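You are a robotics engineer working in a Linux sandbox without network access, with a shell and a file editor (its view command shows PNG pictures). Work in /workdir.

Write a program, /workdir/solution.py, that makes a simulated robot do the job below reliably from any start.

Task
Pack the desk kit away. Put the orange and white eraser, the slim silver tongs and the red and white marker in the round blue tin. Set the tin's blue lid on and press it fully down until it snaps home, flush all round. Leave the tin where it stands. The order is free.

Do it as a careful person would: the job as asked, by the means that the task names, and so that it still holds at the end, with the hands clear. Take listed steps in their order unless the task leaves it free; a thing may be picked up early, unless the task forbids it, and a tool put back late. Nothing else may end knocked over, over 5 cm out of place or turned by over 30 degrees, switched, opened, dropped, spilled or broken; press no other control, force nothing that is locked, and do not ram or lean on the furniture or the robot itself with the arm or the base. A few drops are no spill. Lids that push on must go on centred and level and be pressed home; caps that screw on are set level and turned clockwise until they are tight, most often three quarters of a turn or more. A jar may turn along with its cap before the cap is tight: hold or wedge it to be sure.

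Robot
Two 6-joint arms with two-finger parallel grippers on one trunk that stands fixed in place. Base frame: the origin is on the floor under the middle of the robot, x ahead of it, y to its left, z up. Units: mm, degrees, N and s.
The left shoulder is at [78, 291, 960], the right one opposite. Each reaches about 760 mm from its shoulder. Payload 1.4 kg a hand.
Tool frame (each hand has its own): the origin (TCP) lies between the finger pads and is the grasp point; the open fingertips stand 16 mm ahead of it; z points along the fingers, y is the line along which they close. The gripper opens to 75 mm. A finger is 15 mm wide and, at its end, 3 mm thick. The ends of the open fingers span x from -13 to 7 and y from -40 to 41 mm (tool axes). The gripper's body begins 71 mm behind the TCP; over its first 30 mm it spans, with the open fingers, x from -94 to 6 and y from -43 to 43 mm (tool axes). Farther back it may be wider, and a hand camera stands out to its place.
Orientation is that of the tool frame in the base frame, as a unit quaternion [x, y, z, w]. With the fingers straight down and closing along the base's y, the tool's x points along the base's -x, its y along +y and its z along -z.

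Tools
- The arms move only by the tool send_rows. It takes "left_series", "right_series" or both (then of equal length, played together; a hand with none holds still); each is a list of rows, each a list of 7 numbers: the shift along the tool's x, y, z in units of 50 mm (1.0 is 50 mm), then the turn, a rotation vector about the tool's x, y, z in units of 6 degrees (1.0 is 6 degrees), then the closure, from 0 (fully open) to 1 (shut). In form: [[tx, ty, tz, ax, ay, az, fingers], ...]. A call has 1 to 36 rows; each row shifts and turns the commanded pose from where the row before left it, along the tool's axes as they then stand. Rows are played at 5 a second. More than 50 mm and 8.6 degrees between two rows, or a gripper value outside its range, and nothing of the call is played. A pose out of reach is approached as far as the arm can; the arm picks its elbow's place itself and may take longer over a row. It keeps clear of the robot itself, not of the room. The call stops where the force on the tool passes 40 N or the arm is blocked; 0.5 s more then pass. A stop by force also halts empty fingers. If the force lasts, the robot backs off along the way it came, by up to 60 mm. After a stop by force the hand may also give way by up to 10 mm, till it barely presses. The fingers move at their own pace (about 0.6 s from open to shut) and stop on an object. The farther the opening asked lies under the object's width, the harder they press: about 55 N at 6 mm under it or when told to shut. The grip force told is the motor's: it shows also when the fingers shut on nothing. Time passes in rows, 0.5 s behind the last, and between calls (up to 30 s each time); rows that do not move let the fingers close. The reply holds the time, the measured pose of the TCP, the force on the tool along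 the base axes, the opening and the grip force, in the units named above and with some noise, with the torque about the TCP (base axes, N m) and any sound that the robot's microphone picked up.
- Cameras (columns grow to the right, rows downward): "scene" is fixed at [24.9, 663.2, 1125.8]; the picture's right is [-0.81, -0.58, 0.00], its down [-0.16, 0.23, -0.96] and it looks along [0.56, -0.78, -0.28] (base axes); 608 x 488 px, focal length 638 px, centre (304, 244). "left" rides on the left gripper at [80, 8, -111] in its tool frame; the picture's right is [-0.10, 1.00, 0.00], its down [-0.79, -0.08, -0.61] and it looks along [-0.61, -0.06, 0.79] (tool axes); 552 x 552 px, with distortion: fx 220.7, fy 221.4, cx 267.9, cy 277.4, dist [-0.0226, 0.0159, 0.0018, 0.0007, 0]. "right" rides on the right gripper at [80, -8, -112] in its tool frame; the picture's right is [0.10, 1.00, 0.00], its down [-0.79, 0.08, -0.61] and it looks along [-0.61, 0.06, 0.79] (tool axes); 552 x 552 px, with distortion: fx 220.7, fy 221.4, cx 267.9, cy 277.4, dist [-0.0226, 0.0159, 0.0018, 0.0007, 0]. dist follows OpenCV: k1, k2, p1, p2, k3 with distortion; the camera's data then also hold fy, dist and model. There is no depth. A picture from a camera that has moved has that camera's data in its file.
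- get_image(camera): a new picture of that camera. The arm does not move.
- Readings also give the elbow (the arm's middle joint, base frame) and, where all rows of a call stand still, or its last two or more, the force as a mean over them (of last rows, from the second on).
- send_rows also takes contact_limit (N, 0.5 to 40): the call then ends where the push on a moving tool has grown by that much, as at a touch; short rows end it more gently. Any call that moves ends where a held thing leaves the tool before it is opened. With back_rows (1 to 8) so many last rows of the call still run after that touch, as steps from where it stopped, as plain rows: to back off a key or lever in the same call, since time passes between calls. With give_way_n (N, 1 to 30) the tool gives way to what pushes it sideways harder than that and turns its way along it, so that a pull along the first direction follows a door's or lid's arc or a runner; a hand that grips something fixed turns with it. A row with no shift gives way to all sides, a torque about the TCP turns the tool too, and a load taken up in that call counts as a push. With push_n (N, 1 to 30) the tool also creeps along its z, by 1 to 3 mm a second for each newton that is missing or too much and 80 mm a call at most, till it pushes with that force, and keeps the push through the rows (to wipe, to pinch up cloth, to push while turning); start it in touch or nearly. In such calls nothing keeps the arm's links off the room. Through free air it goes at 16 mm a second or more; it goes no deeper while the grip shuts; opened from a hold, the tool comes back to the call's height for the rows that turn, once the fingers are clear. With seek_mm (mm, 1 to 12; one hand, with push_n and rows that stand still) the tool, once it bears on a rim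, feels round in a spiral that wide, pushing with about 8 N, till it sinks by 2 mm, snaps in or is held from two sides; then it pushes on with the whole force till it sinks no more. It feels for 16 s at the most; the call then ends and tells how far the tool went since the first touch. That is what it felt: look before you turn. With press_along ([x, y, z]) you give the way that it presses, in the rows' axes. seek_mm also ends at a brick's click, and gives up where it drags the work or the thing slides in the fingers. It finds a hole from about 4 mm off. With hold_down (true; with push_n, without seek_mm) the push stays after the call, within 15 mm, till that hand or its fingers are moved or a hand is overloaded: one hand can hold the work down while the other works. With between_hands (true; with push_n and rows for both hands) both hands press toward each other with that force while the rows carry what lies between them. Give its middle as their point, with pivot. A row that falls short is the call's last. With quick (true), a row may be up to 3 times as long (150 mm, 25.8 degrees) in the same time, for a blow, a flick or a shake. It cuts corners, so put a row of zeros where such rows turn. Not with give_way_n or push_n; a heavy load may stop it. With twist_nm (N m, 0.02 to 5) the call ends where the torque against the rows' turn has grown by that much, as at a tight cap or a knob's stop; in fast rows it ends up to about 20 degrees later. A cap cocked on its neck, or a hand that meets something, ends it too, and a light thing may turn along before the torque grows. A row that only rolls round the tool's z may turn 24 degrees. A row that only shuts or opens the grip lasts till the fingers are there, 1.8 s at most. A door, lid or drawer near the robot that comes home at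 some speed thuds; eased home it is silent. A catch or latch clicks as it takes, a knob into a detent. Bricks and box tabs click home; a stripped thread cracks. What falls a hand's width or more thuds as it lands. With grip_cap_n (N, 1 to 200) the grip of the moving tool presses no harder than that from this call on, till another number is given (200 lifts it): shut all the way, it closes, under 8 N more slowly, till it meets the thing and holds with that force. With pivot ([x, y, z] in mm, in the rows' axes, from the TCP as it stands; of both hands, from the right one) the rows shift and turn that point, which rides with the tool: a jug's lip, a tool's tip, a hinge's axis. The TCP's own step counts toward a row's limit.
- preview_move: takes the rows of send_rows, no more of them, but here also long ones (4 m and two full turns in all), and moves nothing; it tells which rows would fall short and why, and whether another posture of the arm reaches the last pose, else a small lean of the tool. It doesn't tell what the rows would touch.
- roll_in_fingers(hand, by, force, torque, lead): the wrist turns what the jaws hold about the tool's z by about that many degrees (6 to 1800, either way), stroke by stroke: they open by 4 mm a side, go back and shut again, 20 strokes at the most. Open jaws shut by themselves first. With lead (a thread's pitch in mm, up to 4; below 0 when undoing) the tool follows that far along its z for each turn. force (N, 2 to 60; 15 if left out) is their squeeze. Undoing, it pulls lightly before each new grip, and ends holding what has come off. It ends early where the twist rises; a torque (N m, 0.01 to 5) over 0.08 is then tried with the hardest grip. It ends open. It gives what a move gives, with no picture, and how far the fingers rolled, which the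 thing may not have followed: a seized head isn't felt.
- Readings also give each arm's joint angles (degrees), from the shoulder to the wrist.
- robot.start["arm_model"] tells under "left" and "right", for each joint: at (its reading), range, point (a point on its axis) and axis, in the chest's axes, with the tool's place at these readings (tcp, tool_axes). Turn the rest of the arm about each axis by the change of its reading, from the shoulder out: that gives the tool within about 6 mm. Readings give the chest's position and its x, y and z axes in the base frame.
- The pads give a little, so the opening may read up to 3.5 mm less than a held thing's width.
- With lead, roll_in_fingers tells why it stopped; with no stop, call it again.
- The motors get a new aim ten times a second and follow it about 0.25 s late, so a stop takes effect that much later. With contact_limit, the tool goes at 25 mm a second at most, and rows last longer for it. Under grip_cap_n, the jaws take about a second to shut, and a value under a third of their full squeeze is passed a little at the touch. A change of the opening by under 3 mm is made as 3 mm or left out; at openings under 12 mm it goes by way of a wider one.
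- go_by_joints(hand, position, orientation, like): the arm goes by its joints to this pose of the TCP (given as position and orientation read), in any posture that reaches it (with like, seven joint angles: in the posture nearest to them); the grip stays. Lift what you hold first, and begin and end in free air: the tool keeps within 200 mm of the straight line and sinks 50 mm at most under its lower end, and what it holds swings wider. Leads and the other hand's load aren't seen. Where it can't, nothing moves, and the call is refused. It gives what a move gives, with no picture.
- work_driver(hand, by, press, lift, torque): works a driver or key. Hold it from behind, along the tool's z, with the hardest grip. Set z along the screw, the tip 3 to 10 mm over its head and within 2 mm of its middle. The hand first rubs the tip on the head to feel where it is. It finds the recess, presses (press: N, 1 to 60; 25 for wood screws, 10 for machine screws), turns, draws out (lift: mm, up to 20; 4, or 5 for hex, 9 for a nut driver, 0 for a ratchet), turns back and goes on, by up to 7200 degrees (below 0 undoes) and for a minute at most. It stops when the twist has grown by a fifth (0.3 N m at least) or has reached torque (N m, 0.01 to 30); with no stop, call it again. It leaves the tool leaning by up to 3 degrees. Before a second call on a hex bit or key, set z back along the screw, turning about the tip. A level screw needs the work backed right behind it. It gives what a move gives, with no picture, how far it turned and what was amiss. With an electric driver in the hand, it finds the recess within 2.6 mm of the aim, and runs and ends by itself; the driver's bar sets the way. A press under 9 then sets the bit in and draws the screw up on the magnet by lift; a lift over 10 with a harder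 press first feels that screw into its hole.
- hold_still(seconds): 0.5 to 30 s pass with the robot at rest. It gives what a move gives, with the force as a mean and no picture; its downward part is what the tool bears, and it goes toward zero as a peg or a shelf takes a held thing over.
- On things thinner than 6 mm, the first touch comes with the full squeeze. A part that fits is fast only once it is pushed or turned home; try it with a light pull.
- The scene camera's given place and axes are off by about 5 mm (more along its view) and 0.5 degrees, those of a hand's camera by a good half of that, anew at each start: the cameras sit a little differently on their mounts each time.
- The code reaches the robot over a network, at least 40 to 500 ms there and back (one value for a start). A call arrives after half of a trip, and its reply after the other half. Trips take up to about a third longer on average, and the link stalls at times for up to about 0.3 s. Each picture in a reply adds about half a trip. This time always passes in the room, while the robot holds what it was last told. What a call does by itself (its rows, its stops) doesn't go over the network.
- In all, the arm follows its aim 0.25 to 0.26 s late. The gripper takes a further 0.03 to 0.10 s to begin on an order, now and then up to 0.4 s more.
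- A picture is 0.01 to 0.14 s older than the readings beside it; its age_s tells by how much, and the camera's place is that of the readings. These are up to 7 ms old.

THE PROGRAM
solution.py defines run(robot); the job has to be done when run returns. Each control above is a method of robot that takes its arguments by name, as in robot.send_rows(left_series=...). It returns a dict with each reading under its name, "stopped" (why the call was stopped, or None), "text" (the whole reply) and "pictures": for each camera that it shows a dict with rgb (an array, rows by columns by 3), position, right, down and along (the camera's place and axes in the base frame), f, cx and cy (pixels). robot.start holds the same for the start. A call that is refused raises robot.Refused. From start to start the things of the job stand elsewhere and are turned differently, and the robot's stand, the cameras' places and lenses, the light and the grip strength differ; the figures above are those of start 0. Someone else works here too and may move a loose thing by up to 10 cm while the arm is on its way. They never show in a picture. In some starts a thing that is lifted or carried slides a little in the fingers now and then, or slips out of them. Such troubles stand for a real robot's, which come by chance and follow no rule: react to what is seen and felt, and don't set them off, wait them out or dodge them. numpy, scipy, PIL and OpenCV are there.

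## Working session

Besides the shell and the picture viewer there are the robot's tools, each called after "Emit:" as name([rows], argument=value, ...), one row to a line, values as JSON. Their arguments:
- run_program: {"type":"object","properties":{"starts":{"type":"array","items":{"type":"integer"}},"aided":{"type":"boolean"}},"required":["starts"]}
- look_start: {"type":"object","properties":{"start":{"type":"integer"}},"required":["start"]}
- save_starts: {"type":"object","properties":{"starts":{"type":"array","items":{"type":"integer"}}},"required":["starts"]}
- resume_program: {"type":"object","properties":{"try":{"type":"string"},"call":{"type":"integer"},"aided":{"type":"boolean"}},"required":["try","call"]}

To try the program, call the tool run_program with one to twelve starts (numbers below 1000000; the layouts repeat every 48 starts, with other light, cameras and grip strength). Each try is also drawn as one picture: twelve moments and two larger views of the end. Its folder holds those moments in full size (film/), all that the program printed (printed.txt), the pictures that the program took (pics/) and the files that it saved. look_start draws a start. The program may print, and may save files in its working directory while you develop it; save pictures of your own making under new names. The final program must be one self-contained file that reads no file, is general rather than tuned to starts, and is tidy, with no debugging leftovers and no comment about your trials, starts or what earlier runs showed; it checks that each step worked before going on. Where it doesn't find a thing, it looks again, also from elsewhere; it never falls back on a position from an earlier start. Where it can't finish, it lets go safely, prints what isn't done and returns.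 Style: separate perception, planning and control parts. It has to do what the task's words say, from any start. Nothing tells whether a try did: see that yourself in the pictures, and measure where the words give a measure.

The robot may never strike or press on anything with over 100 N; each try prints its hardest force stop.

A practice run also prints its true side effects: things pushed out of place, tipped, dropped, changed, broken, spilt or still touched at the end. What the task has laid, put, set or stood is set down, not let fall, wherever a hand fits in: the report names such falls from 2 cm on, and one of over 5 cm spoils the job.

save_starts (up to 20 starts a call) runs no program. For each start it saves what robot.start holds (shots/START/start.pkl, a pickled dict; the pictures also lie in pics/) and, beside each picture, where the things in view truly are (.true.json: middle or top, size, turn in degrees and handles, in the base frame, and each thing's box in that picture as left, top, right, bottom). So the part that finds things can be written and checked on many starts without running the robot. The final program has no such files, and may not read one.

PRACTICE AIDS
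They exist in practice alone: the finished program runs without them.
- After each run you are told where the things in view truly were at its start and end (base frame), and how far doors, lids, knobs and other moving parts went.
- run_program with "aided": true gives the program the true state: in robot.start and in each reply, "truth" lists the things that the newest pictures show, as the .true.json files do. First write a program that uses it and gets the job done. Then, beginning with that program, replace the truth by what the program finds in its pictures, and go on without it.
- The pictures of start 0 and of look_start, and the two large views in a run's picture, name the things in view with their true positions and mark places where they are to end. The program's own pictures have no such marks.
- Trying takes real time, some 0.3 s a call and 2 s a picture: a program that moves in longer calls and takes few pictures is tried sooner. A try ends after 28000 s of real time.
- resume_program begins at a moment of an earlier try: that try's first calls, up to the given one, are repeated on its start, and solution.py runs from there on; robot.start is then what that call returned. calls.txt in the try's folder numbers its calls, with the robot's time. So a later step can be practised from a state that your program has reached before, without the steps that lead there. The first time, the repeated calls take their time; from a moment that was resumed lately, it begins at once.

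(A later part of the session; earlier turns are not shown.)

Emit:
run_program(starts=[288,290,291,293,294,301,308,317,323,328,329,335], aided=true)

```text
start 288: the program did not end by itself; ended at 88 s after 67 calls; force stops 0; side effects: none; picture: runs/036_start288/film.png
truly, at the start (base frame, mm): eraser middle [448.0, -50.0, 731.0], turned 104.0 degrees; stamp tin middle [605.0, -50.0, 767.0], turned 180.0 degrees; stamp tongs middle [445.0, 165.0, 726.0], turned 86.0 degrees; marker pen middle [590.0, 200.0, 734.0], turned -67.0 degrees; lid middle [555.0, -290.0, 742.0], turned 180.0 degrees; stamp tongs leg middle [455.0, 164.0, 731.0], turned to -0.0 degrees (shut 0.0, open 4.0); hole punch lever middle [625.0, -40.0, 787.0], turned to -0.0 degrees (shut 0.0, open 16.0); hole punch middle [625.0, -50.0, 748.0], turned 180.0 degrees
truly, at the end (base frame, mm): eraser middle [448.0, -50.0, 731.0], turned 104.0 degrees; stamp tin middle [605.0, -50.0, 767.0], turned 180.0 degrees; stamp tongs middle [445.0, 165.0, 726.0], turned 86.0 degrees; marker pen middle [590.0, 200.0, 734.0], turned -67.0 degrees; lid middle [555.0, -290.0, 742.0], turned 180.0 degrees; hole punch lever middle [625.0, -40.0, 787.0], turned to -0.0 degrees (shut 0.0, open 16.0); hole punch middle [625.0, -50.0, 748.0], turned 180.0 degrees; rubber stamp middle [805.0, -250.0, 764.0], turned 180.0 degrees; stamp tongs leg middle [455.0, 164.0, 731.0], turned to -0.0 degrees (shut 0.0, open 4.0)
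truly, parts that move: stamp tongs leg turns from 0 (shut) to 4 (open) degrees: -0 at the start, -0 to -0 on the way, -0 at the end; hole punch lever turns from 0 (shut) to 16 (open) degrees: -0 at the start, -0 to -0 on the way, -0 at the end

start 290: the program ran to its end; ended at 406 s after 247 calls; force stops 0; side effects: none; picture: runs/036_start290/film.png
truly, at the start (base frame, mm): eraser middle [428.0, -22.0, 731.0], turned 123.0 degrees; stamp tin middle [570.0, 25.0, 767.0], turned 180.0 degrees; stamp tongs middle [474.0, 175.0, 726.0], turned 69.0 degrees; marker pen middle [652.0, 208.0, 734.0], turned 8.0 degrees; lid middle [520.0, -215.0, 742.0], turned 180.0 degrees; stamp tongs leg middle [484.0, 171.0, 731.0], turned to -0.0 degrees (shut 0.0, open 4.0); hole punch lever middle [590.0, 35.0, 787.0], turned to -0.0 degrees (shut 0.0, open 16.0); hole punch middle [590.0, 25.0, 748.0], turned 180.0 degrees
truly, at the end (base frame, mm): stamp tin middle [570.0, 25.0, 767.0], turned 180.0 degrees; lid middle [570.0, 25.0, 813.0], turned -159.0 degrees
truly, parts that move: stamp tongs leg turns from 0 (shut) to 4 (open) degrees: -0 at the start, -0 to 0.1 on the way, -0 at the end; hole punch lever turns from 0 (shut) to 16 (open) degrees: -0 at the start, -0 to -0 on the way, -0 at the end
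undone []

start 291: the program ran to its end; ended at 395 s after 215 calls; force stops 0; side effects: none; picture: runs/036_start291/film.png
truly, at the start (base frame, mm): eraser middle [471.0, -76.0, 731.0], turned 83.0 degrees; stamp tin middle [620.0, -90.0, 767.0], turned 180.0 degrees; stamp tongs middle [601.0, 61.0, 726.0], turned -111.0 degrees; marker pen middle [645.0, 186.0, 734.0], turned -47.0 degrees; lid middle [570.0, -330.0, 742.0], turned 180.0 degrees; hole punch lever middle [640.0, -80.0, 787.0], turned to -0.0 degrees (shut 0.0, open 16.0); hole punch middle [640.0, -90.0, 748.0], turned 180.0 degrees; stamp tongs leg middle [591.0, 64.0, 731.0], turned to -0.0 degrees (shut 0.0, open 4.0)
truly, at the end (base frame, mm): stamp tin middle [620.0, -90.0, 767.0], turned 180.0 degrees; stamp tongs middle [602.0, -134.0, 768.0], turned -103.0 degrees; marker pen middle [616.0, -132.0, 781.0], turned -5.0 degrees; lid middle [620.0, -90.0, 813.0], turned -156.0 degrees; stamp tongs leg middle [592.0, -131.0, 773.0], turned to 0.3 degrees (shut 0.0, open 4.0)
truly, parts that move: hole punch lever turns from 0 (shut) to 16 (open) degrees: -0 at the start, -0 to -0 on the way, -0 at the end; stamp tongs leg turns from 0 (shut) to 4 (open) degrees: -0 at the start, -0 to 2.5 on the way, 0.3 at the end
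undone []

start 293: the program ran to its end; ended at 356 s after 213 calls; force stops 0; side effects: none; picture: runs/036_start293/film.png
truly, at the start (base frame, mm): eraser middle [287.0, 308.0, 731.0], turned -30.0 degrees; stamp tin middle [392.0, 414.0, 767.0], turned -135.0 degrees; stamp tongs middle [190.0, 465.0, 726.0], turned 45.0 degrees; marker pen middle [333.0, 644.0, 734.0], turned 17.0 degrees; lid middle [527.0, 209.0, 742.0], turned -135.0 degrees; hole punch lever middle [399.0, 435.0, 787.0], turned to -0.0 degrees (shut 0.0, open 16.0); hole punch middle [407.0, 428.0, 748.0], turned -135.0 degrees; stamp tongs leg middle [197.0, 458.0, 731.0], turned to -0.0 degrees (shut 0.0, open 4.0)
truly, at the end (base frame, mm): stamp tin middle [393.0, 414.0, 767.0], turned -135.0 degrees; lid middle [393.0, 414.0, 813.0], turned -106.0 degrees
truly, parts that move: hole punch lever turns from 0 (shut) to 16 (open) degrees: -0 at the start, -0 to 8.5 on the way, -0 at the end; stamp tongs leg turns from 0 (shut) to 4 (open) degrees: -0 at the start, -0 to 4 on the way, -0 at the end
undone []

start 294: the program ran to its end; ended at 380 s after 216 calls; force stops 0; side effects: none; picture: runs/036_start294/film.png
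truly, at the start (base frame, mm): eraser middle [420.0, 37.0, 731.0], turned -140.0 degrees; stamp tin middle [532.0, -62.0, 767.0], turned 135.0 degrees; stamp tongs middle [627.0, 53.0, 726.0], turned 64.0 degrees; marker pen middle [642.0, 110.0, 734.0], turned 131.0 degrees; lid middle [327.0, -197.0, 742.0], turned 135.0 degrees; hole punch lever middle [553.0, -69.0, 787.0], turned to -0.0 degrees (shut 0.0, open 16.0); hole punch middle [546.0, -76.0, 748.0], turned 135.0 degrees; rubber stamp middle [532.0, -345.0, 764.0], turned 135.0 degrees
truly, at the end (base frame, mm): eraser middle [483.0, -114.0, 735.0], turned -42.0 degrees; stamp tin middle [532.0, -62.0, 767.0], turned 135.0 degrees; stamp tongs middle [507.0, -87.0, 768.0], turned 45.0 degrees; marker pen middle [513.0, -96.0, 783.0], turned 137.0 degrees; lid middle [532.0, -62.0, 814.0], turned 132.0 degrees; rubber stamp middle [532.0, -345.0, 764.0], turned 135.0 degrees; hole punch lever middle [555.0, -68.0, 787.0], turned to -0.0 degrees (shut 0.0, open 16.0); hole punch middle [548.0, -75.0, 748.0], turned 134.0 degrees
truly, parts that move: hole punch lever turns from 0 (shut) to 16 (open) degrees: -0 at the start, -0 to -0 on the way, -0 at the end; stamp tongs leg turns from 0 (shut) to 4 (open) degrees: -0 at the start, -0 to 4 on the way, 0.5 at the end
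undone []

start 301: the program ran to its end; ended at 411 s after 213 calls; force stops 0; side effects: none; picture: runs/036_start301/film.png
truly, at the start (base frame, mm): eraser middle [434.0, 45.0, 731.0], turned -104.0 degrees; stamp tin middle [570.0, 68.0, 767.0], turned 180.0 degrees; stamp tongs middle [439.0, 170.0, 726.0], turned -14.0 degrees; marker pen middle [606.0, 227.0, 734.0], turned 16.0 degrees; lid middle [520.0, -172.0, 742.0], turned 180.0 degrees; stamp tongs leg middle [437.0, 160.0, 731.0], turned to -0.0 degrees (shut 0.0, open 4.0); hole punch lever middle [590.0, 78.0, 787.0], turned to -0.0 degrees (shut 0.0, open 16.0); hole punch middle [590.0, 68.0, 748.0], turned 180.0 degrees
truly, at the end (base frame, mm): stamp tin middle [570.0, 68.0, 767.0], turned 180.0 degrees; lid middle [570.0, 68.0, 814.0], turned -159.0 degrees
truly, parts that move: stamp tongs leg turns from 0 (shut) to 4 (open) degrees: -0 at the start, -0 to 4 on the way, -0 at the end; hole punch lever turns from 0 (shut) to 16 (open) degrees: -0 at the start, -0 to -0 on the way, -0 at the end
undone []

start 308: the program ran to its end; ended at 442 s after 265 calls; force stops 0; side effects: eraser was let fall 2 cm into its place; picture: runs/036_start308/film.png
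truly, at the start (base frame, mm): eraser middle [528.0, 48.0, 731.0], turned -85.0 degrees; stamp tin middle [656.0, 50.0, 767.0], turned 180.0 degrees; stamp tongs middle [530.0, 224.0, 726.0], turned -179.0 degrees; marker pen middle [730.0, 244.0, 734.0], turned 115.0 degrees; lid middle [606.0, -190.0, 742.0], turned 180.0 degrees; stamp tongs leg middle [530.0, 234.0, 731.0], turned to -0.0 degrees (shut 0.0, open 4.0); hole punch lever middle [676.0, 60.0, 787.0], turned to -0.0 degrees (shut 0.0, open 16.0)
truly, at the end (base frame, mm): stamp tin middle [656.0, 50.0, 767.0], turned 180.0 degrees; lid middle [656.0, 50.0, 814.0], turned -159.0 degrees
truly, parts that move: stamp tongs leg turns from 0 (shut) to 4 (open) degrees: -0 at the start, -0 to 4 on the way, -0 at the end; hole punch lever turns from 0 (shut) to 16 (open) degrees: -0 at the start, -0 to -0 on the way, -0 at the end
lid: it slipped out of the fingers
undone []

start 317: the program ran to its end; ended at 384 s after 214 calls; force stops 0; side effects: none; picture: runs/036_start317/film.png
truly, at the start (base frame, mm): eraser middle [434.0, -14.0, 731.0], turned 131.0 degrees; stamp tin middle [640.0, 0.0, 767.0], turned 180.0 degrees; stamp tongs middle [618.0, 179.0, 726.0], turned -1.0 degrees; marker pen middle [609.0, 284.0, 734.0], turned 176.0 degrees; lid middle [590.0, -240.0, 742.0], turned 180.0 degrees; stamp tongs leg middle [618.0, 169.0, 731.0], turned to -0.0 degrees (shut 0.0, open 4.0); hole punch lever middle [660.0, 10.0, 787.0], turned to -0.0 degrees (shut 0.0, open 16.0)
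truly, at the end (base frame, mm): eraser middle [615.0, -69.0, 735.0], turned -8.0 degrees; stamp tin middle [640.0, 0.0, 767.0], turned 180.0 degrees; stamp tongs middle [627.0, -56.0, 746.0], turned -94.0 degrees; marker pen middle [646.0, -58.0, 763.0], turned -173.0 degrees; lid middle [640.0, 0.0, 814.0], turned -159.0 degrees
truly, parts that move: stamp tongs leg turns from 0 (shut) to 4 (open) degrees: -0 at the start, -0 to 4 on the way, -0 at the end; hole punch lever turns from 0 (shut) to 16 (open) degrees: -0 at the start, -0 to -0 on the way, -0 at the end
undone []

start 323: the program ran to its end; ended at 436 s after 262 calls; force stops 0; side effects: eraser was let fall 2 cm into its place; picture: runs/036_start323/film.png
truly, at the start (base frame, mm): eraser middle [510.0, -171.0, 731.0], turned -148.0 degrees; stamp tin middle [709.0, 0.0, 767.0], turned 180.0 degrees; stamp tongs middle [632.0, 273.0, 726.0], turned 95.0 degrees; marker pen middle [707.0, 164.0, 734.0], turned -147.0 degrees; lid middle [659.0, -240.0, 742.0], turned 180.0 degrees
truly, at the end (base frame, mm): eraser middle [734.0, -73.0, 740.0], turned -154.0 degrees; stamp tin middle [709.0, 0.0, 767.0], turned 180.0 degrees; marker pen middle [706.0, -31.0, 779.0], turned 180.0 degrees; lid middle [709.0, 0.0, 814.0], turned -161.0 degrees
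truly, parts that move: hole punch lever turns from 0 (shut) to 16 (open) degrees: -0 at the start, -0 to -0 on the way, -0 at the end; stamp tongs leg turns from 0 (shut) to 4 (open) degrees: -0 at the start, -0 to 2.4 on the way, 0.3 at the end
undone []

start 328: the program ran to its end; ended at 453 s after 265 calls; force stops 0; side effects: none; picture: runs/036_start328/film.png
truly, at the start (base frame, mm): eraser middle [589.0, -101.0, 731.0], turned -86.0 degrees; stamp tin middle [717.0, -50.0, 767.0], turned 180.0 degrees; stamp tongs middle [518.0, 199.0, 726.0], turned -143.0 degrees; marker pen middle [720.0, 185.0, 734.0], turned -156.0 degrees; lid middle [667.0, -290.0, 742.0], turned 180.0 degrees; stamp tongs leg middle [512.0, 207.0, 731.0], turned to -0.0 degrees (shut 0.0, open 4.0)
truly, at the end (base frame, mm): stamp tin middle [717.0, -50.0, 767.0], turned 180.0 degrees; lid middle [717.0, -50.0, 813.0], turned -160.0 degrees
truly, parts that move: stamp tongs leg turns from 0 (shut) to 4 (open) degrees: -0 at the start, -0 to 4 on the way, 0.4 at the end; hole punch lever turns from 0 (shut) to 16 (open) degrees: -0 at the start, -0 to -0 on the way, -0 at the end
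undone []

start 329: the program ran to its end; ended at 433 s after 223 calls; force stops 0; side effects: eraser was let fall 3 cm into its place; picture: runs/036_start329/film.png
truly, at the start (base frame, mm): eraser middle [497.0, -103.0, 731.0], turned 76.0 degrees; stamp tin middle [704.0, 0.0, 767.0], turned 180.0 degrees; stamp tongs middle [549.0, 103.0, 726.0], turned -17.0 degrees; marker pen middle [629.0, 254.0, 734.0], turned 24.0 degrees; lid middle [654.0, -240.0, 742.0], turned 180.0 degrees; stamp tongs leg middle [546.0, 93.0, 731.0], turned to -0.0 degrees (shut 0.0, open 4.0)
truly, at the end (base frame, mm): eraser middle [729.0, -73.0, 735.0], turned 17.0 degrees; stamp tin middle [704.0, 0.0, 767.0], turned 180.0 degrees; marker pen middle [694.0, -36.0, 780.0], turned -12.0 degrees; lid middle [704.0, 0.0, 814.0], turned -161.0 degrees
truly, parts that move: stamp tongs leg turns from 0 (shut) to 4 (open) degrees: -0 at the start, -0 to 2.5 on the way, 0.1 at the end; hole punch lever turns from 0 (shut) to 16 (open) degrees: -0 at the start, -0 to -0 on the way, -0 at the end
undone []

start 335: the program ran to its end; ended at 439 s after 232 calls; force stops 0; side effects: none; picture: runs/036_start335/film.png
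truly, at the start (base frame, mm): eraser middle [476.0, 28.0, 731.0], turned -1.0 degrees; stamp tin middle [676.0, 0.0, 767.0], turned 180.0 degrees; stamp tongs middle [559.0, 83.0, 726.0], turned 0.0 degrees; marker pen middle [729.0, 196.0, 734.0], turned -113.0 degrees; lid middle [626.0, -240.0, 742.0], turned 180.0 degrees; stamp tongs leg middle [559.0, 73.0, 731.0], turned to -0.0 degrees (shut 0.0, open 4.0)
truly, at the end (base frame, mm): stamp tin middle [676.0, 0.0, 767.0], turned 180.0 degrees; lid middle [676.0, 0.0, 813.0], turned -160.0 degrees
truly, parts that move: stamp tongs leg turns from 0 (shut) to 4 (open) degrees: -0 at the start, -0 to 1.5 on the way, -0 at the end; hole punch lever turns from 0 (shut) to 16 (open) degrees: -0 at the start, -0 to -0 on the way, -0 at the end
undone []
```

```bash
cd /workdir; ls runs | tail -15; ls runs/036_start288; cat runs/036_start288/printed.txt | tail -30; tail -8 runs/036_start288/calls.txt; tail -20 runs/036_start288/log.txt
```

```text
035_start328
035_start329
035_start335
036_start288
036_start290
036_start291
036_start293
036_start294
036_start301
036_start308
036_start317
036_start323
036_start328
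036_start329
036_start335
calls.txt
film
film.png
log.txt
pics
printed.txt
solution.py
60 78.2 s send_rows
61 78.2 s get_image
62 83.4 s send_rows
63 84.2 s send_rows
64 84.3 s get_image
65 86.9 s send_rows
66 87.7 s send_rows
67 87.8 s get_image
[65 #49] aim right [-0.  -0.1 -0.1  0.2  0.1 -0.2]
[68 #51] aim right [-0.1  0.  -0.1 -0.1 -0.  -0.1]
[68 #52]   fit [0, 1, 2, 3, 4] [0.27, 0.28, 0.25, 0.27, 0.25]
[68 #52] aim right [-0.1  0.  -0.3  0.2 -0.  -0.1]
[71 #54] aim right [ 0.   0.1 -0.6  0.3 -0.2 -0.1]
[71 #55]   fit [0, 1, 2, 3, 4, 5] [0.26, 0.31, 0.27, 0.32, 0.36, 0.32]
[71 #55] aim right [ 0.1  0.2 -1.   0.7 -0.1 -0.1]
[74 #57] aim right [-0.2 -0.3  0.4 -0.1 -0.1 -0.5]
[74 #58]   fit [0, 1, 2, 3, 4, 5, 6] [0.29, 0.3, 0.27, 0.31, 0.37, 0.39, 0.3]
[74 #58] aim right [-0.2 -0.4  0.4  0.  -0.  -0.5]
[78 #60] aim right [ 0.  -0.2  0.4 -0.4  0.4 -0. ]
[78 #61]   fit [0, 1, 2, 3, 4, 5, 6, 7] [0.3, 0.3, 0.33, 0.32, 0.37, 0.4, 0.28, 0.33]
[78 #61]   fit [0, 1, 2, 3, 4, 5, 6, 7] [0.34, 0.3, 0.28, 0.38, 0.42, 0.36, 0.29, 0.32]
[78 #61]   fit [0, 1, 2, 3, 4, 5, 6, 7] [0.35, 0.29, 0.28, 0.38, 0.43, 0.36, 0.3, 0.32]
[78 #61] cal right [614.  -57.8 809.9] [ 4.9 -3.7  1.2]
[78 #61] aim right [ 0.1 -0.3  0.7 -0.4  0.5 -0.1]
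[84 #63] aim right [ 0.1 -0.1  0.1 -0.1 -0.   0.5]
[84 #64] aim right [ 0.2 -0.1 -0.1  0.1  0.1  0.6]
[88 #66] aim right [-0.1 -0.1 -0.5  0.5  0.1 -0.1]
[88 #67] found eraser 0.93
```

```bash
cd /workdir; wc -l src/*.py; cat build.sh; cat src/g_job.py
```

```text
  269 src/a_geometry.py
  224 src/b_tin.py
  361 src/c_things.py
   89 src/d_paths.py
  410 src/e_plans.py
  196 src/f_hand.py
  454 src/g_job.py
 2003 total
#!/bin/bash
# build.sh [exp files...] -> solution.py
cd /workdir; cat src/*.py "$@" > solution.py; python3 -m py_compile solution.py && wc -l solution.py


# ======================================================================================
# The job
# ======================================================================================

# Views are given by distance, tilt, swing and spin. Between them, those of the tin turn every joint.
TIN_VIEWS = [(330, 15, 0, 10), (330, 35, -50, -35), (260, 30, 0, -65), (240, 40, -25, -10),
             (230, 45, 0, 0), (220, 40, 25, 20), (330, 35, 50, 35), (260, 30, 0, 65)]
INSIDE_VIEWS = [(230, 25, 0, -60), (230, 25, 0, 60)]
THING_VIEWS = [(320, 5, 0, -25), (320, 5, 0, 25)]
LID_VIEWS = [(300, 35, -45, -30), (280, 25, 0, 0), (300, 35, 45, 30)]
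# Views of the table: the direction from the tin (0 is away from the robot), how far out, and spin.
TABLE_VIEWS = {'left': [(80, 250, 0), (125, 260, 20), (180, 190, -20)], 'right': [(180, 190, 20), (-110, 245, 0)]}
SURE = .5
TRIES = 9
LID_WEIGHT = 1.2
CARRYING_GRIP = 12.                     # a hard grip would shoot out a light thing that slides


class Job:
    """The steps of the job, each with its own check."""

    def __init__(self, robot):
        self.robot = robot
        self.hands = [Hand(robot, side) for side in ('left', 'right')]
        self.desk = None
        self.scene_pose = None
        self.contents = None            # the last maps of the tin's inside
        self.place = None               # where the thing in work was last known to be

    # Looking

    def make_way_for(self, hand):
        for other in self.hands:
            if other is not hand and norm(other.miss(rest_pose(other.arm))) > 50:
                other.travel(rest_pose(other.arm), self.desk.safe_height + 15)

    def look_at(self, hand, target, distance, tilt, swing, spin):
        self.make_way_for(hand)
        pose = viewpoint(hand.arm, target, distance, tilt, swing, spin)
        hand.travel(raised(hand.arm, pose, hand.points, self.desk.safe_height + 15), self.desk.safe_height + 10)
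        return hand.look()

    def views_of(self, target, wishes, hand=None):
        hand = hand or min(self.hands, key=lambda hand: norm(target - hand.arm.base))
        return [self.look_at(hand, target, *wish).placed() for wish in wishes]

    def survey(self, hands, spin_by=0.):
        foot = self.desk.rim - TIN_HEIGHT * UP
        return [self.look_at(hand, foot + out * heading(bearing(foot) + way), 330, 5, 0, spin + spin_by).placed()
                for hand in hands for way, out, spin in TABLE_VIEWS[hand.side]]

    def scene(self):
        return develop(self.robot.get_image(camera='scene')['pictures']['scene'])

    def first_pictures(self):
        """Pictures to find the tin in, each with how many degrees and mm its camera may be off."""
        yield develop(self.robot.start['pictures']['scene']), 3., 12.
        for hand in self.hands:
            hand.travel(rest_pose(hand.arm), 0.)
        yield self.scene(), 3., 12.
        for hand in self.hands:
            for azimuth in (-30., 0.):
                hand.travel(frame(hand_axes(azimuth * hand.arm.sign, 40.), rest_pose(hand.arm)[:3, 3] + [120, 0, 0]), 0.)
                yield hand.look().placed(), 6., 35.

    def find_tin(self):
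        """The middle of the tin's rim and how far that may be off."""
        for camera, degrees, doubt in self.first_pictures():
            rim = search_tin(camera)
            traced = rim is not None and trace_rim(camera, rim, degrees)
            if traced:
                return carry(camera.pose @ inverse(traced[1].pose), rim[None])[0], doubt
        raise Trouble('the open tin is not to be seen')

    def calibrate(self, hand, doubt):
        """Learns the arm's errors, and the rim's place within `doubt`, from views of the rim; returns the views."""
        views, sightings, first_rim = [], {}, self.desk.rim

        def sight(index, degrees):
            traced = trace_rim(views[index].placed(), self.desk.rim, degrees)
            if traced:
                sightings[index] = views[index], traced[0]

        def fit():
            while sightings:
                self.desk.rim, misfits = calibrate(hand.arm, list(sightings.values()), first_rim, doubt)
                note('  fit', list(sightings), misfits.round(2).tolist())
                if misfits.max() < 1:
                    return
                del sightings[list(sightings)[misfits.argmax()]]

        for further, spin_by in ((0, 0), (40, 12)):
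            for distance, tilt, swing, spin in TIN_VIEWS:
                views.append(self.look_at(hand, self.desk.rim, distance + further, tilt, swing, spin + spin_by))
                sight(len(views) - 1, 9. if sightings else 15.)
                fit()
            hand.arm.mount_shift = mount_shift(views)
            fit()
            for index in range(len(views)):
                sight(index, 4.)
            fit()
            note('cal', hand.side, self.desk.rim, hand.arm.mount_shift)
            if len(sightings) >= 6:
                return [view.placed() for view in views]
        raise Trouble(f'the {hand.side} camera does not show the rim well enough')

    def learn_the_desk(self):
        rim, doubt = self.find_tin()
        desk = self.desk = Desk(rim, things={})
        of_tin, of_table = [], []
        for hand in self.hands:
            tag('cal')
            of_tin += self.calibrate(hand, 0. if of_tin else doubt)
            tag('survey')
            of_table += self.survey([hand])
        desk.punch_yaw = punch_yaw(of_tin, desk.rim)
        for kind in KINDS:
            thing, sureness = search_thing(of_table, desk, kind, desk.rim, 480)
            note('found', kind.name, sureness)
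            if sureness > SURE:
                desk.things[kind] = thing
        lid, sureness = search_lid(of_table, desk, lid_poses(desk, desk.rim, 450))
        if sureness > SURE:
            desk.lid = fit_edges(of_table, desk.rim, LID_SECTIONS, lid, (22, 22, 0, 0, 0, 0))[0]
        self.make_way_for(None)
        traced = trace_rim(self.scene(), desk.rim, 3.)
        self.scene_pose = traced and traced[1].pose
        tag('inside none')
        self.contents = self.look_into_tin()

    def follow_tin(self, cameras, degrees):
        """Takes note if these pictures show the tin shifted, by up to so many degrees of their view."""
        rims = [rim for camera in cameras if (rim := rim_in(camera, self.desk.rim, degrees)) is not None]
        note('tin', *[rim - self.desk.rim for rim in rims])
        if rims and min(norm(rims - self.desk.rim)) > 2.5:
            self.desk.rim = np.mean(rims, 0)

    def look_into_tin(self):
        cameras = self.views_of(self.desk.rim - 20 * UP, INSIDE_VIEWS, self.hands[0])
        self.follow_tin(cameras, 12.)
        return [tin_contents(camera, self.desk.rim) for camera in cameras]

    def is_in_tin(self, kind):
        tag('inside ' + kind.name)
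        contents = self.look_into_tin()
        seen = any(shows_in_tin(kind, *maps) for maps in zip(self.contents, contents))
        check_inside(self.desk, seen)
        if seen:
            self.contents = contents
        return seen

    def search_near(self, kind, place):
        """The thing as it lies on the table near this place, or None."""
        if place is None:
            return None
        tag('locate ' + kind.name)
        near = np.r_[place[:2], self.desk.table]
        thing, sureness = search_thing(self.views_of(near, THING_VIEWS), self.desk, kind, near, 220)
        note('locate', kind.name, sureness, thing and thing.centre)
        return thing if sureness > SURE else None

    def search_widely(self, kind):
        """The thing as it lies anywhere on the table, or None. A second round looks from elsewhere."""
        for spin_by in (0., -40.):
            tag('search ' + kind.name)
            guess, sureness = search_thing(self.survey(self.hands, spin_by), self.desk, kind, self.desk.rim, 480)
            note('search', kind.name, sureness, guess and guess.centre)
            thing = sureness > .3 and self.search_near(kind, guess.centre)
            if thing:
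                return thing
        return None

    def find(self, kind):
        """The thing as it lies on the table; None if it shows in the tin, or went into it and shows nowhere else."""
        shows = self.is_in_tin(kind)
        thing = self.search_near(kind, self.place) or (None if shows else self.search_widely(kind))
        went_in = self.place is not None and norm((self.place - self.desk.rim)[:2]) < TIN_RADIUS
        if not (thing or shows or went_in):
            raise Trouble('it is nowhere to be seen')
        return thing

    def pictures_for_lid(self):
        """Pictures to search in, with where and how widely: around the last place, all over, and from elsewhere."""
        if self.place is not None:
            near = np.r_[self.place[:2], self.desk.table]
            yield self.views_of(near, LID_VIEWS), near, 220
        for spin_by in (0., -40.):
            yield self.survey(self.hands, spin_by), self.desk.rim, 480

    def locate_lid(self):
        """Finds how the lid lies, whether on the table or on the tin."""
        tag('locate lid')
        desk = self.desk
        for cameras, around, reach in self.pictures_for_lid():
            lid, sureness = search_lid(cameras, desk, lid_poses(desk, around, reach))
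            note('locate lid', sureness, lid[:3, 3])
            if sureness > SURE:
                if norm((lid[:3, 3] - around)[:2]) > 90 or len(cameras) > len(LID_VIEWS):
                    cameras = self.views_of(lid[:3, 3], LID_VIEWS)
                    lid = search_lid(cameras, desk, lid_poses(desk, lid[:3, 3], 50))[0]
                desk.lid = fit_lid(cameras, desk, lid)
                self.place = desk.lid[:3, 3]
                check_lid(desk.lid)
                return
        raise Trouble('it is not to be seen')

    # Packing

    def choose_grasp(self, thing):
        """The best hand and grasp for packing a thing, and how hard it is to take; no hand if neither can."""
        plans = []
        for hand in sorted(self.hands, key=lambda hand: norm(thing.centre - hand.arm.base)):
            plans.append((hand, *plan_packing(hand.arm, self.desk, thing)))
            note('plan', hand.side, plans[-1][2], plans[-1][1])
            if cost_of(plans[-1]) < EASY:
                break
        hand, grasp, cost = min(plans, key=cost_of)
        return (hand, grasp, grasp_cost([hand.arm], self.desk, thing)) if cost < INFEASIBLE else (None, None, cost)

    def hover(self, hand, goal, opening):
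        """Brings the hand just above a goal and returns what its camera shows from there."""
        self.make_way_for(hand)
        hand.set_opening(opening)
        hand.travel(hover_pose(hand.arm, self.desk, goal, opening), self.desk.safe_height)
        return hand.look().placed()

    def lift_clear(self, hand):
        hand.rise(max(self.desk.safe_height - lowest(hand.pose, hand.points), 40))
        hand.set_opening(FULL_OPENING)

    def shift(self, thing, cost_as_it_lies):
        """Shifts a thing with a fingertip if that makes it easier to take; tells whether it has set about it."""
        arm, goal, stroke, cost = plan_shifting([hand.arm for hand in self.hands], self.desk, thing)
        note('shift', cost, cost_as_it_lies, stroke, arm and np.degrees(np.arccos(-goal[2, 2])))
        if cost > cost_as_it_lies:
            return False
        hand = next(hand for hand in self.hands if hand.arm is arm)
        tag('hover ' + thing.kind.name)
        seen = recheck(self.hover(hand, goal, FULL_OPENING), self.desk, thing)
        check_lying(thing, seen)
        if seen:
            goal = seen.pose @ inverse(thing.pose) @ goal
            hand.set_opening(0.)
            hand.touch_down(goal, 3)
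            hand.drag(shifted(goal, stroke), 2.)
            self.lift_clear(hand)
        return True

    def approach(self, thing):
        """Brings a hand just above a thing; returns the hand, its grasp and the thing as it now lies."""
        confirmed = False
        for look in range(6):
            self.place = thing.centre
            hand, grasp, cost = self.choose_grasp(thing)
            if not (look < 4 and cost > EASY and self.shift(thing, cost)):
                if hand is None:
                    raise Trouble('neither hand can take it')
                tag('hover ' + thing.kind.name)
                seen = recheck(self.hover(hand, grasp.pose(thing)[0], grasp.opening(thing)[0]), self.desk, thing)
                check_lying(thing, seen)
                if seen or confirmed:
                    return hand, grasp, seen or thing
            before, thing = thing, self.search_near(thing.kind, thing.centre)
            if thing is None:
                break
            confirmed = thing.matches(before)
        raise Trouble('it does not lie where it was seen')

    def take(self, hand, grasp, thing):
        """Lifts a thing off the table and returns its pose in the tool's axes."""
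        kind, goal = thing.kind, grasp.pose(thing)[0]
        hand.touch_down(goal, 8 if kind is TONGS else 4)
        if hand.miss(goal)[2] < -6:
            raise Trouble('the fingers did not get down to it')
        if not hand.grip(*grasp.grip_range(thing)):
            note('shut', hand.opening, hand.miss(goal))
            raise Trouble('the fingers did not close on it')
        note('shut', hand.opening, hand.miss(goal))
        holding = grasp.holding(thing)[0]
        hand.stay(grip_cap_n=CARRYING_GRIP)
        hand.load = carry(holding, kind.points)
        hand.rise(50)
        check_held(hand, kind, holding, 'held')
        return holding

    def lay_in_tin(self, hand, kind, holding):
        """Lowers what the hand holds into the tin until it bears on something, and lets go."""
        desk = self.desk
        goal, cost, air = plan_release(hand.arm, desk, kind, holding, hand.opening)
        note('release', cost, 'air', air, (inverse(desk.punch) @ goal @ holding)[:3, 3])
        if cost > INFEASIBLE:
            raise Trouble('it cannot be laid in the tin as it is held')
        hand.travel(raised(hand.arm, goal, hand.points, desk.rim[2] + 20), desk.safe_height)
        check_held(hand, kind, holding, 'over')
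        hand.settle(shifted(goal, 22 * UP))
        for depth in np.arange(-6., air + 22, 8):
            aim = shifted(goal, -depth * UP)
            hand.straight(aim, GENTLE)
            note('lower', depth, hand.miss(aim))
            if hand.miss(aim)[2] < -9:
                break
        if (hand.pose @ holding)[2, 3] > desk.rim[2]:
            raise Trouble('it did not go down into the tin')
        check_held(hand, kind, holding, 'set')
        hand.let_go(max(hand.opening, kind.size[2]) + 9)
        self.place = desk.rim
        self.lift_clear(hand)

    def pack(self, kind):
        thing = self.desk.things.pop(kind, None) or self.find(kind)
        if thing:
            hand, grasp, thing = self.approach(thing)
            self.lay_in_tin(hand, kind, self.take(hand, grasp, thing))
            if not self.is_in_tin(kind):
                raise Trouble('it does not show in the tin')

    # The lid

    def approach_lid(self, opening):
        """Brings a hand just above the knob; returns the hand and the pose that has the knob between its fingers."""
        desk, confirmed = self.desk, False
        for _ in range(4):
            lid = desk.lid
            self.place = lid[:3, 3]
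            hand, goal, cost = min(((hand, *plan_lid(hand.arm, desk, lid)) for hand in self.hands), key=cost_of)
            note('lid plan', hand.side, cost, np.degrees(np.arccos(-goal[2, 2])))
            if cost > INFEASIBLE:
                raise Trouble('neither hand can take it')
            tag('hover lid')
            seen = recheck_lid(self.hover(hand, goal, opening), desk, lid)
            if seen is not None or confirmed:
                desk.lid = lid if seen is None else seen
                check_lid(desk.lid)
                return hand, shifted(goal, (desk.lid - lid)[:3, 3])
            self.locate_lid()
            confirmed = norm((desk.lid - lid)[:3, 3]) < 8
        raise Trouble('it does not lie where it was seen')

    def take_lid(self):
        """Lifts the lid by its knob; returns the hand and the lid's pose in the tool's axes."""
        hand, goal = self.approach_lid(KNOB_OPENING)
        hand.settle(shifted(goal, 12 * UP))
        hand.straight(shifted(goal, -2 * UP), GENTLE)
        lid, self.desk.lid = self.desk.lid, None
        if not hand.grip(15, 24):
            note('shut', hand.opening, hand.miss(goal))
            raise Trouble('the fingers did not close on the knob')
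        note('shut', hand.opening, hand.miss(goal))
        holding = inverse(hand.pose) @ lid
        holding[1, 3] -= carry(holding, KNOB_HEIGHT * UP[None])[0, 1]
        hand.load, hand.weight = carry(holding, LID_SECTIONS[0]), LID_WEIGHT
        hand.rise(45)
        check_held(hand, None, holding, 'held')
        if self.scene_pose is not None:
            self.follow_tin([self.scene().at(self.scene_pose)], 4.)
        return hand, holding

    def set_lid_on(self, hand, holding):
        over, hook, level = lid_way(hand.arm, self.desk.rim, holding)
        hand.travel(within_reach(hand.arm, over[0]), self.desk.rim[2] + 32)
        check_held(hand, None, holding, 'over')
        hand.settle(over[1])
        check_held(hand, None, holding, 'near')
        self.place, hand.weight = self.desk.rim, LID_WEIGHT / 2
        for pose in hook:
            hand.straight(pose, 4)
            note('hook', hand.miss(pose))
        check_held(hand, None, holding, 'hooked')
        hand.weight = 0.
        hand.stay(2, grip_cap_n=4)
        for pose in level:
            hand.straight(pose, 4)
            note('level', hand.miss(pose))
        check_held(hand, None, holding, 'level')
        hand.let_go(PRESS_OPENING)

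    def press_home(self, hand, forces):
        """Presses with the fingertips to both sides of the knob, harder each time, until the lid snaps."""
        for force in forces:
            hand.press(force)
            note('press', force, hand.heard_snap, hand.miss(frame(origin=self.desk.rim)))
            if hand.heard_snap and force > 6:
                break
        hand.straight(hand.pose, 10)
        hand.set_opening(KNOB_OPENING)
        hand.rise(60)

    def close(self):
        desk = self.desk
        if desk.lid is None:
            self.locate_lid()
        if desk.lid_is_on or any(hand.heard_snap for hand in self.hands):
            hand, goal = self.approach_lid(PRESS_OPENING + 6)
            hand.settle(shifted(goal, 12 * UP))
            hand.straight(shifted(goal, -6 * UP), GENTLE)
            self.press_home(hand, (4, 8, 12, 16, 21))
        else:
            hand, holding = self.take_lid()
            self.set_lid_on(hand, holding)
            self.press_home(hand, (4, 7, 10, 13))
        self.locate_lid()
        if not desk.lid_is_on:
            raise Trouble('it is not flush all round')
        if not any(hand.heard_snap for hand in self.hands):
            raise Trouble('it has not snapped home')

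    # The whole

    def free(self, hand):
        """Puts back what the hand still holds, opens it and lifts it clear."""
        if len(hand.load):
            with suppress(Trouble):
                hand.travel(shifted(hand.taken_at, 15 * UP), self.desk.safe_height)
                hand.straight(shifted(hand.taken_at, -10 * UP), GENTLE)
        if hand.closure == 1:
            hand.let_go(max(hand.opening, 6) + 10)
        if hand.closure > 0:
            self.lift_clear(hand)

    def attempt(self, name, step):
        """Repeats a step until it has worked; tells whether it has."""
        self.place = None
        for _ in range(TRIES):
            try:
                step()
                return True
            except Trouble as trouble:
                print(f'{name}: {trouble}')
                note('TROUBLE', name, trouble, getattr(trouble, 'place', 0) - (self.desk.rim if self.desk else 0))
                if isinstance(trouble, Slipped):
                    self.place = trouble.place
                for hand in self.hands:
                    with suppress(Trouble):
                        self.free(hand)
        return False

    def run(self):
        """Does the job and returns what is left undone."""
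        if not self.attempt('desk', self.learn_the_desk):
            return ['nothing packed', 'lid not home']
        undone = [f'{kind.name} not in the tin' for kind in KINDS
                  if not self.attempt(kind.name, lambda: self.pack(kind))]
        if undone or not self.attempt('lid', self.close):
            undone.append('lid not home')
        with suppress(Trouble):
            self.make_way_for(None)
        return undone


def run(robot):
    undone = Job(robot).run()
    print('Not done: ' + '; '.join(undone) if undone else 'Done: the three things are in the tin and its lid is home.')
```

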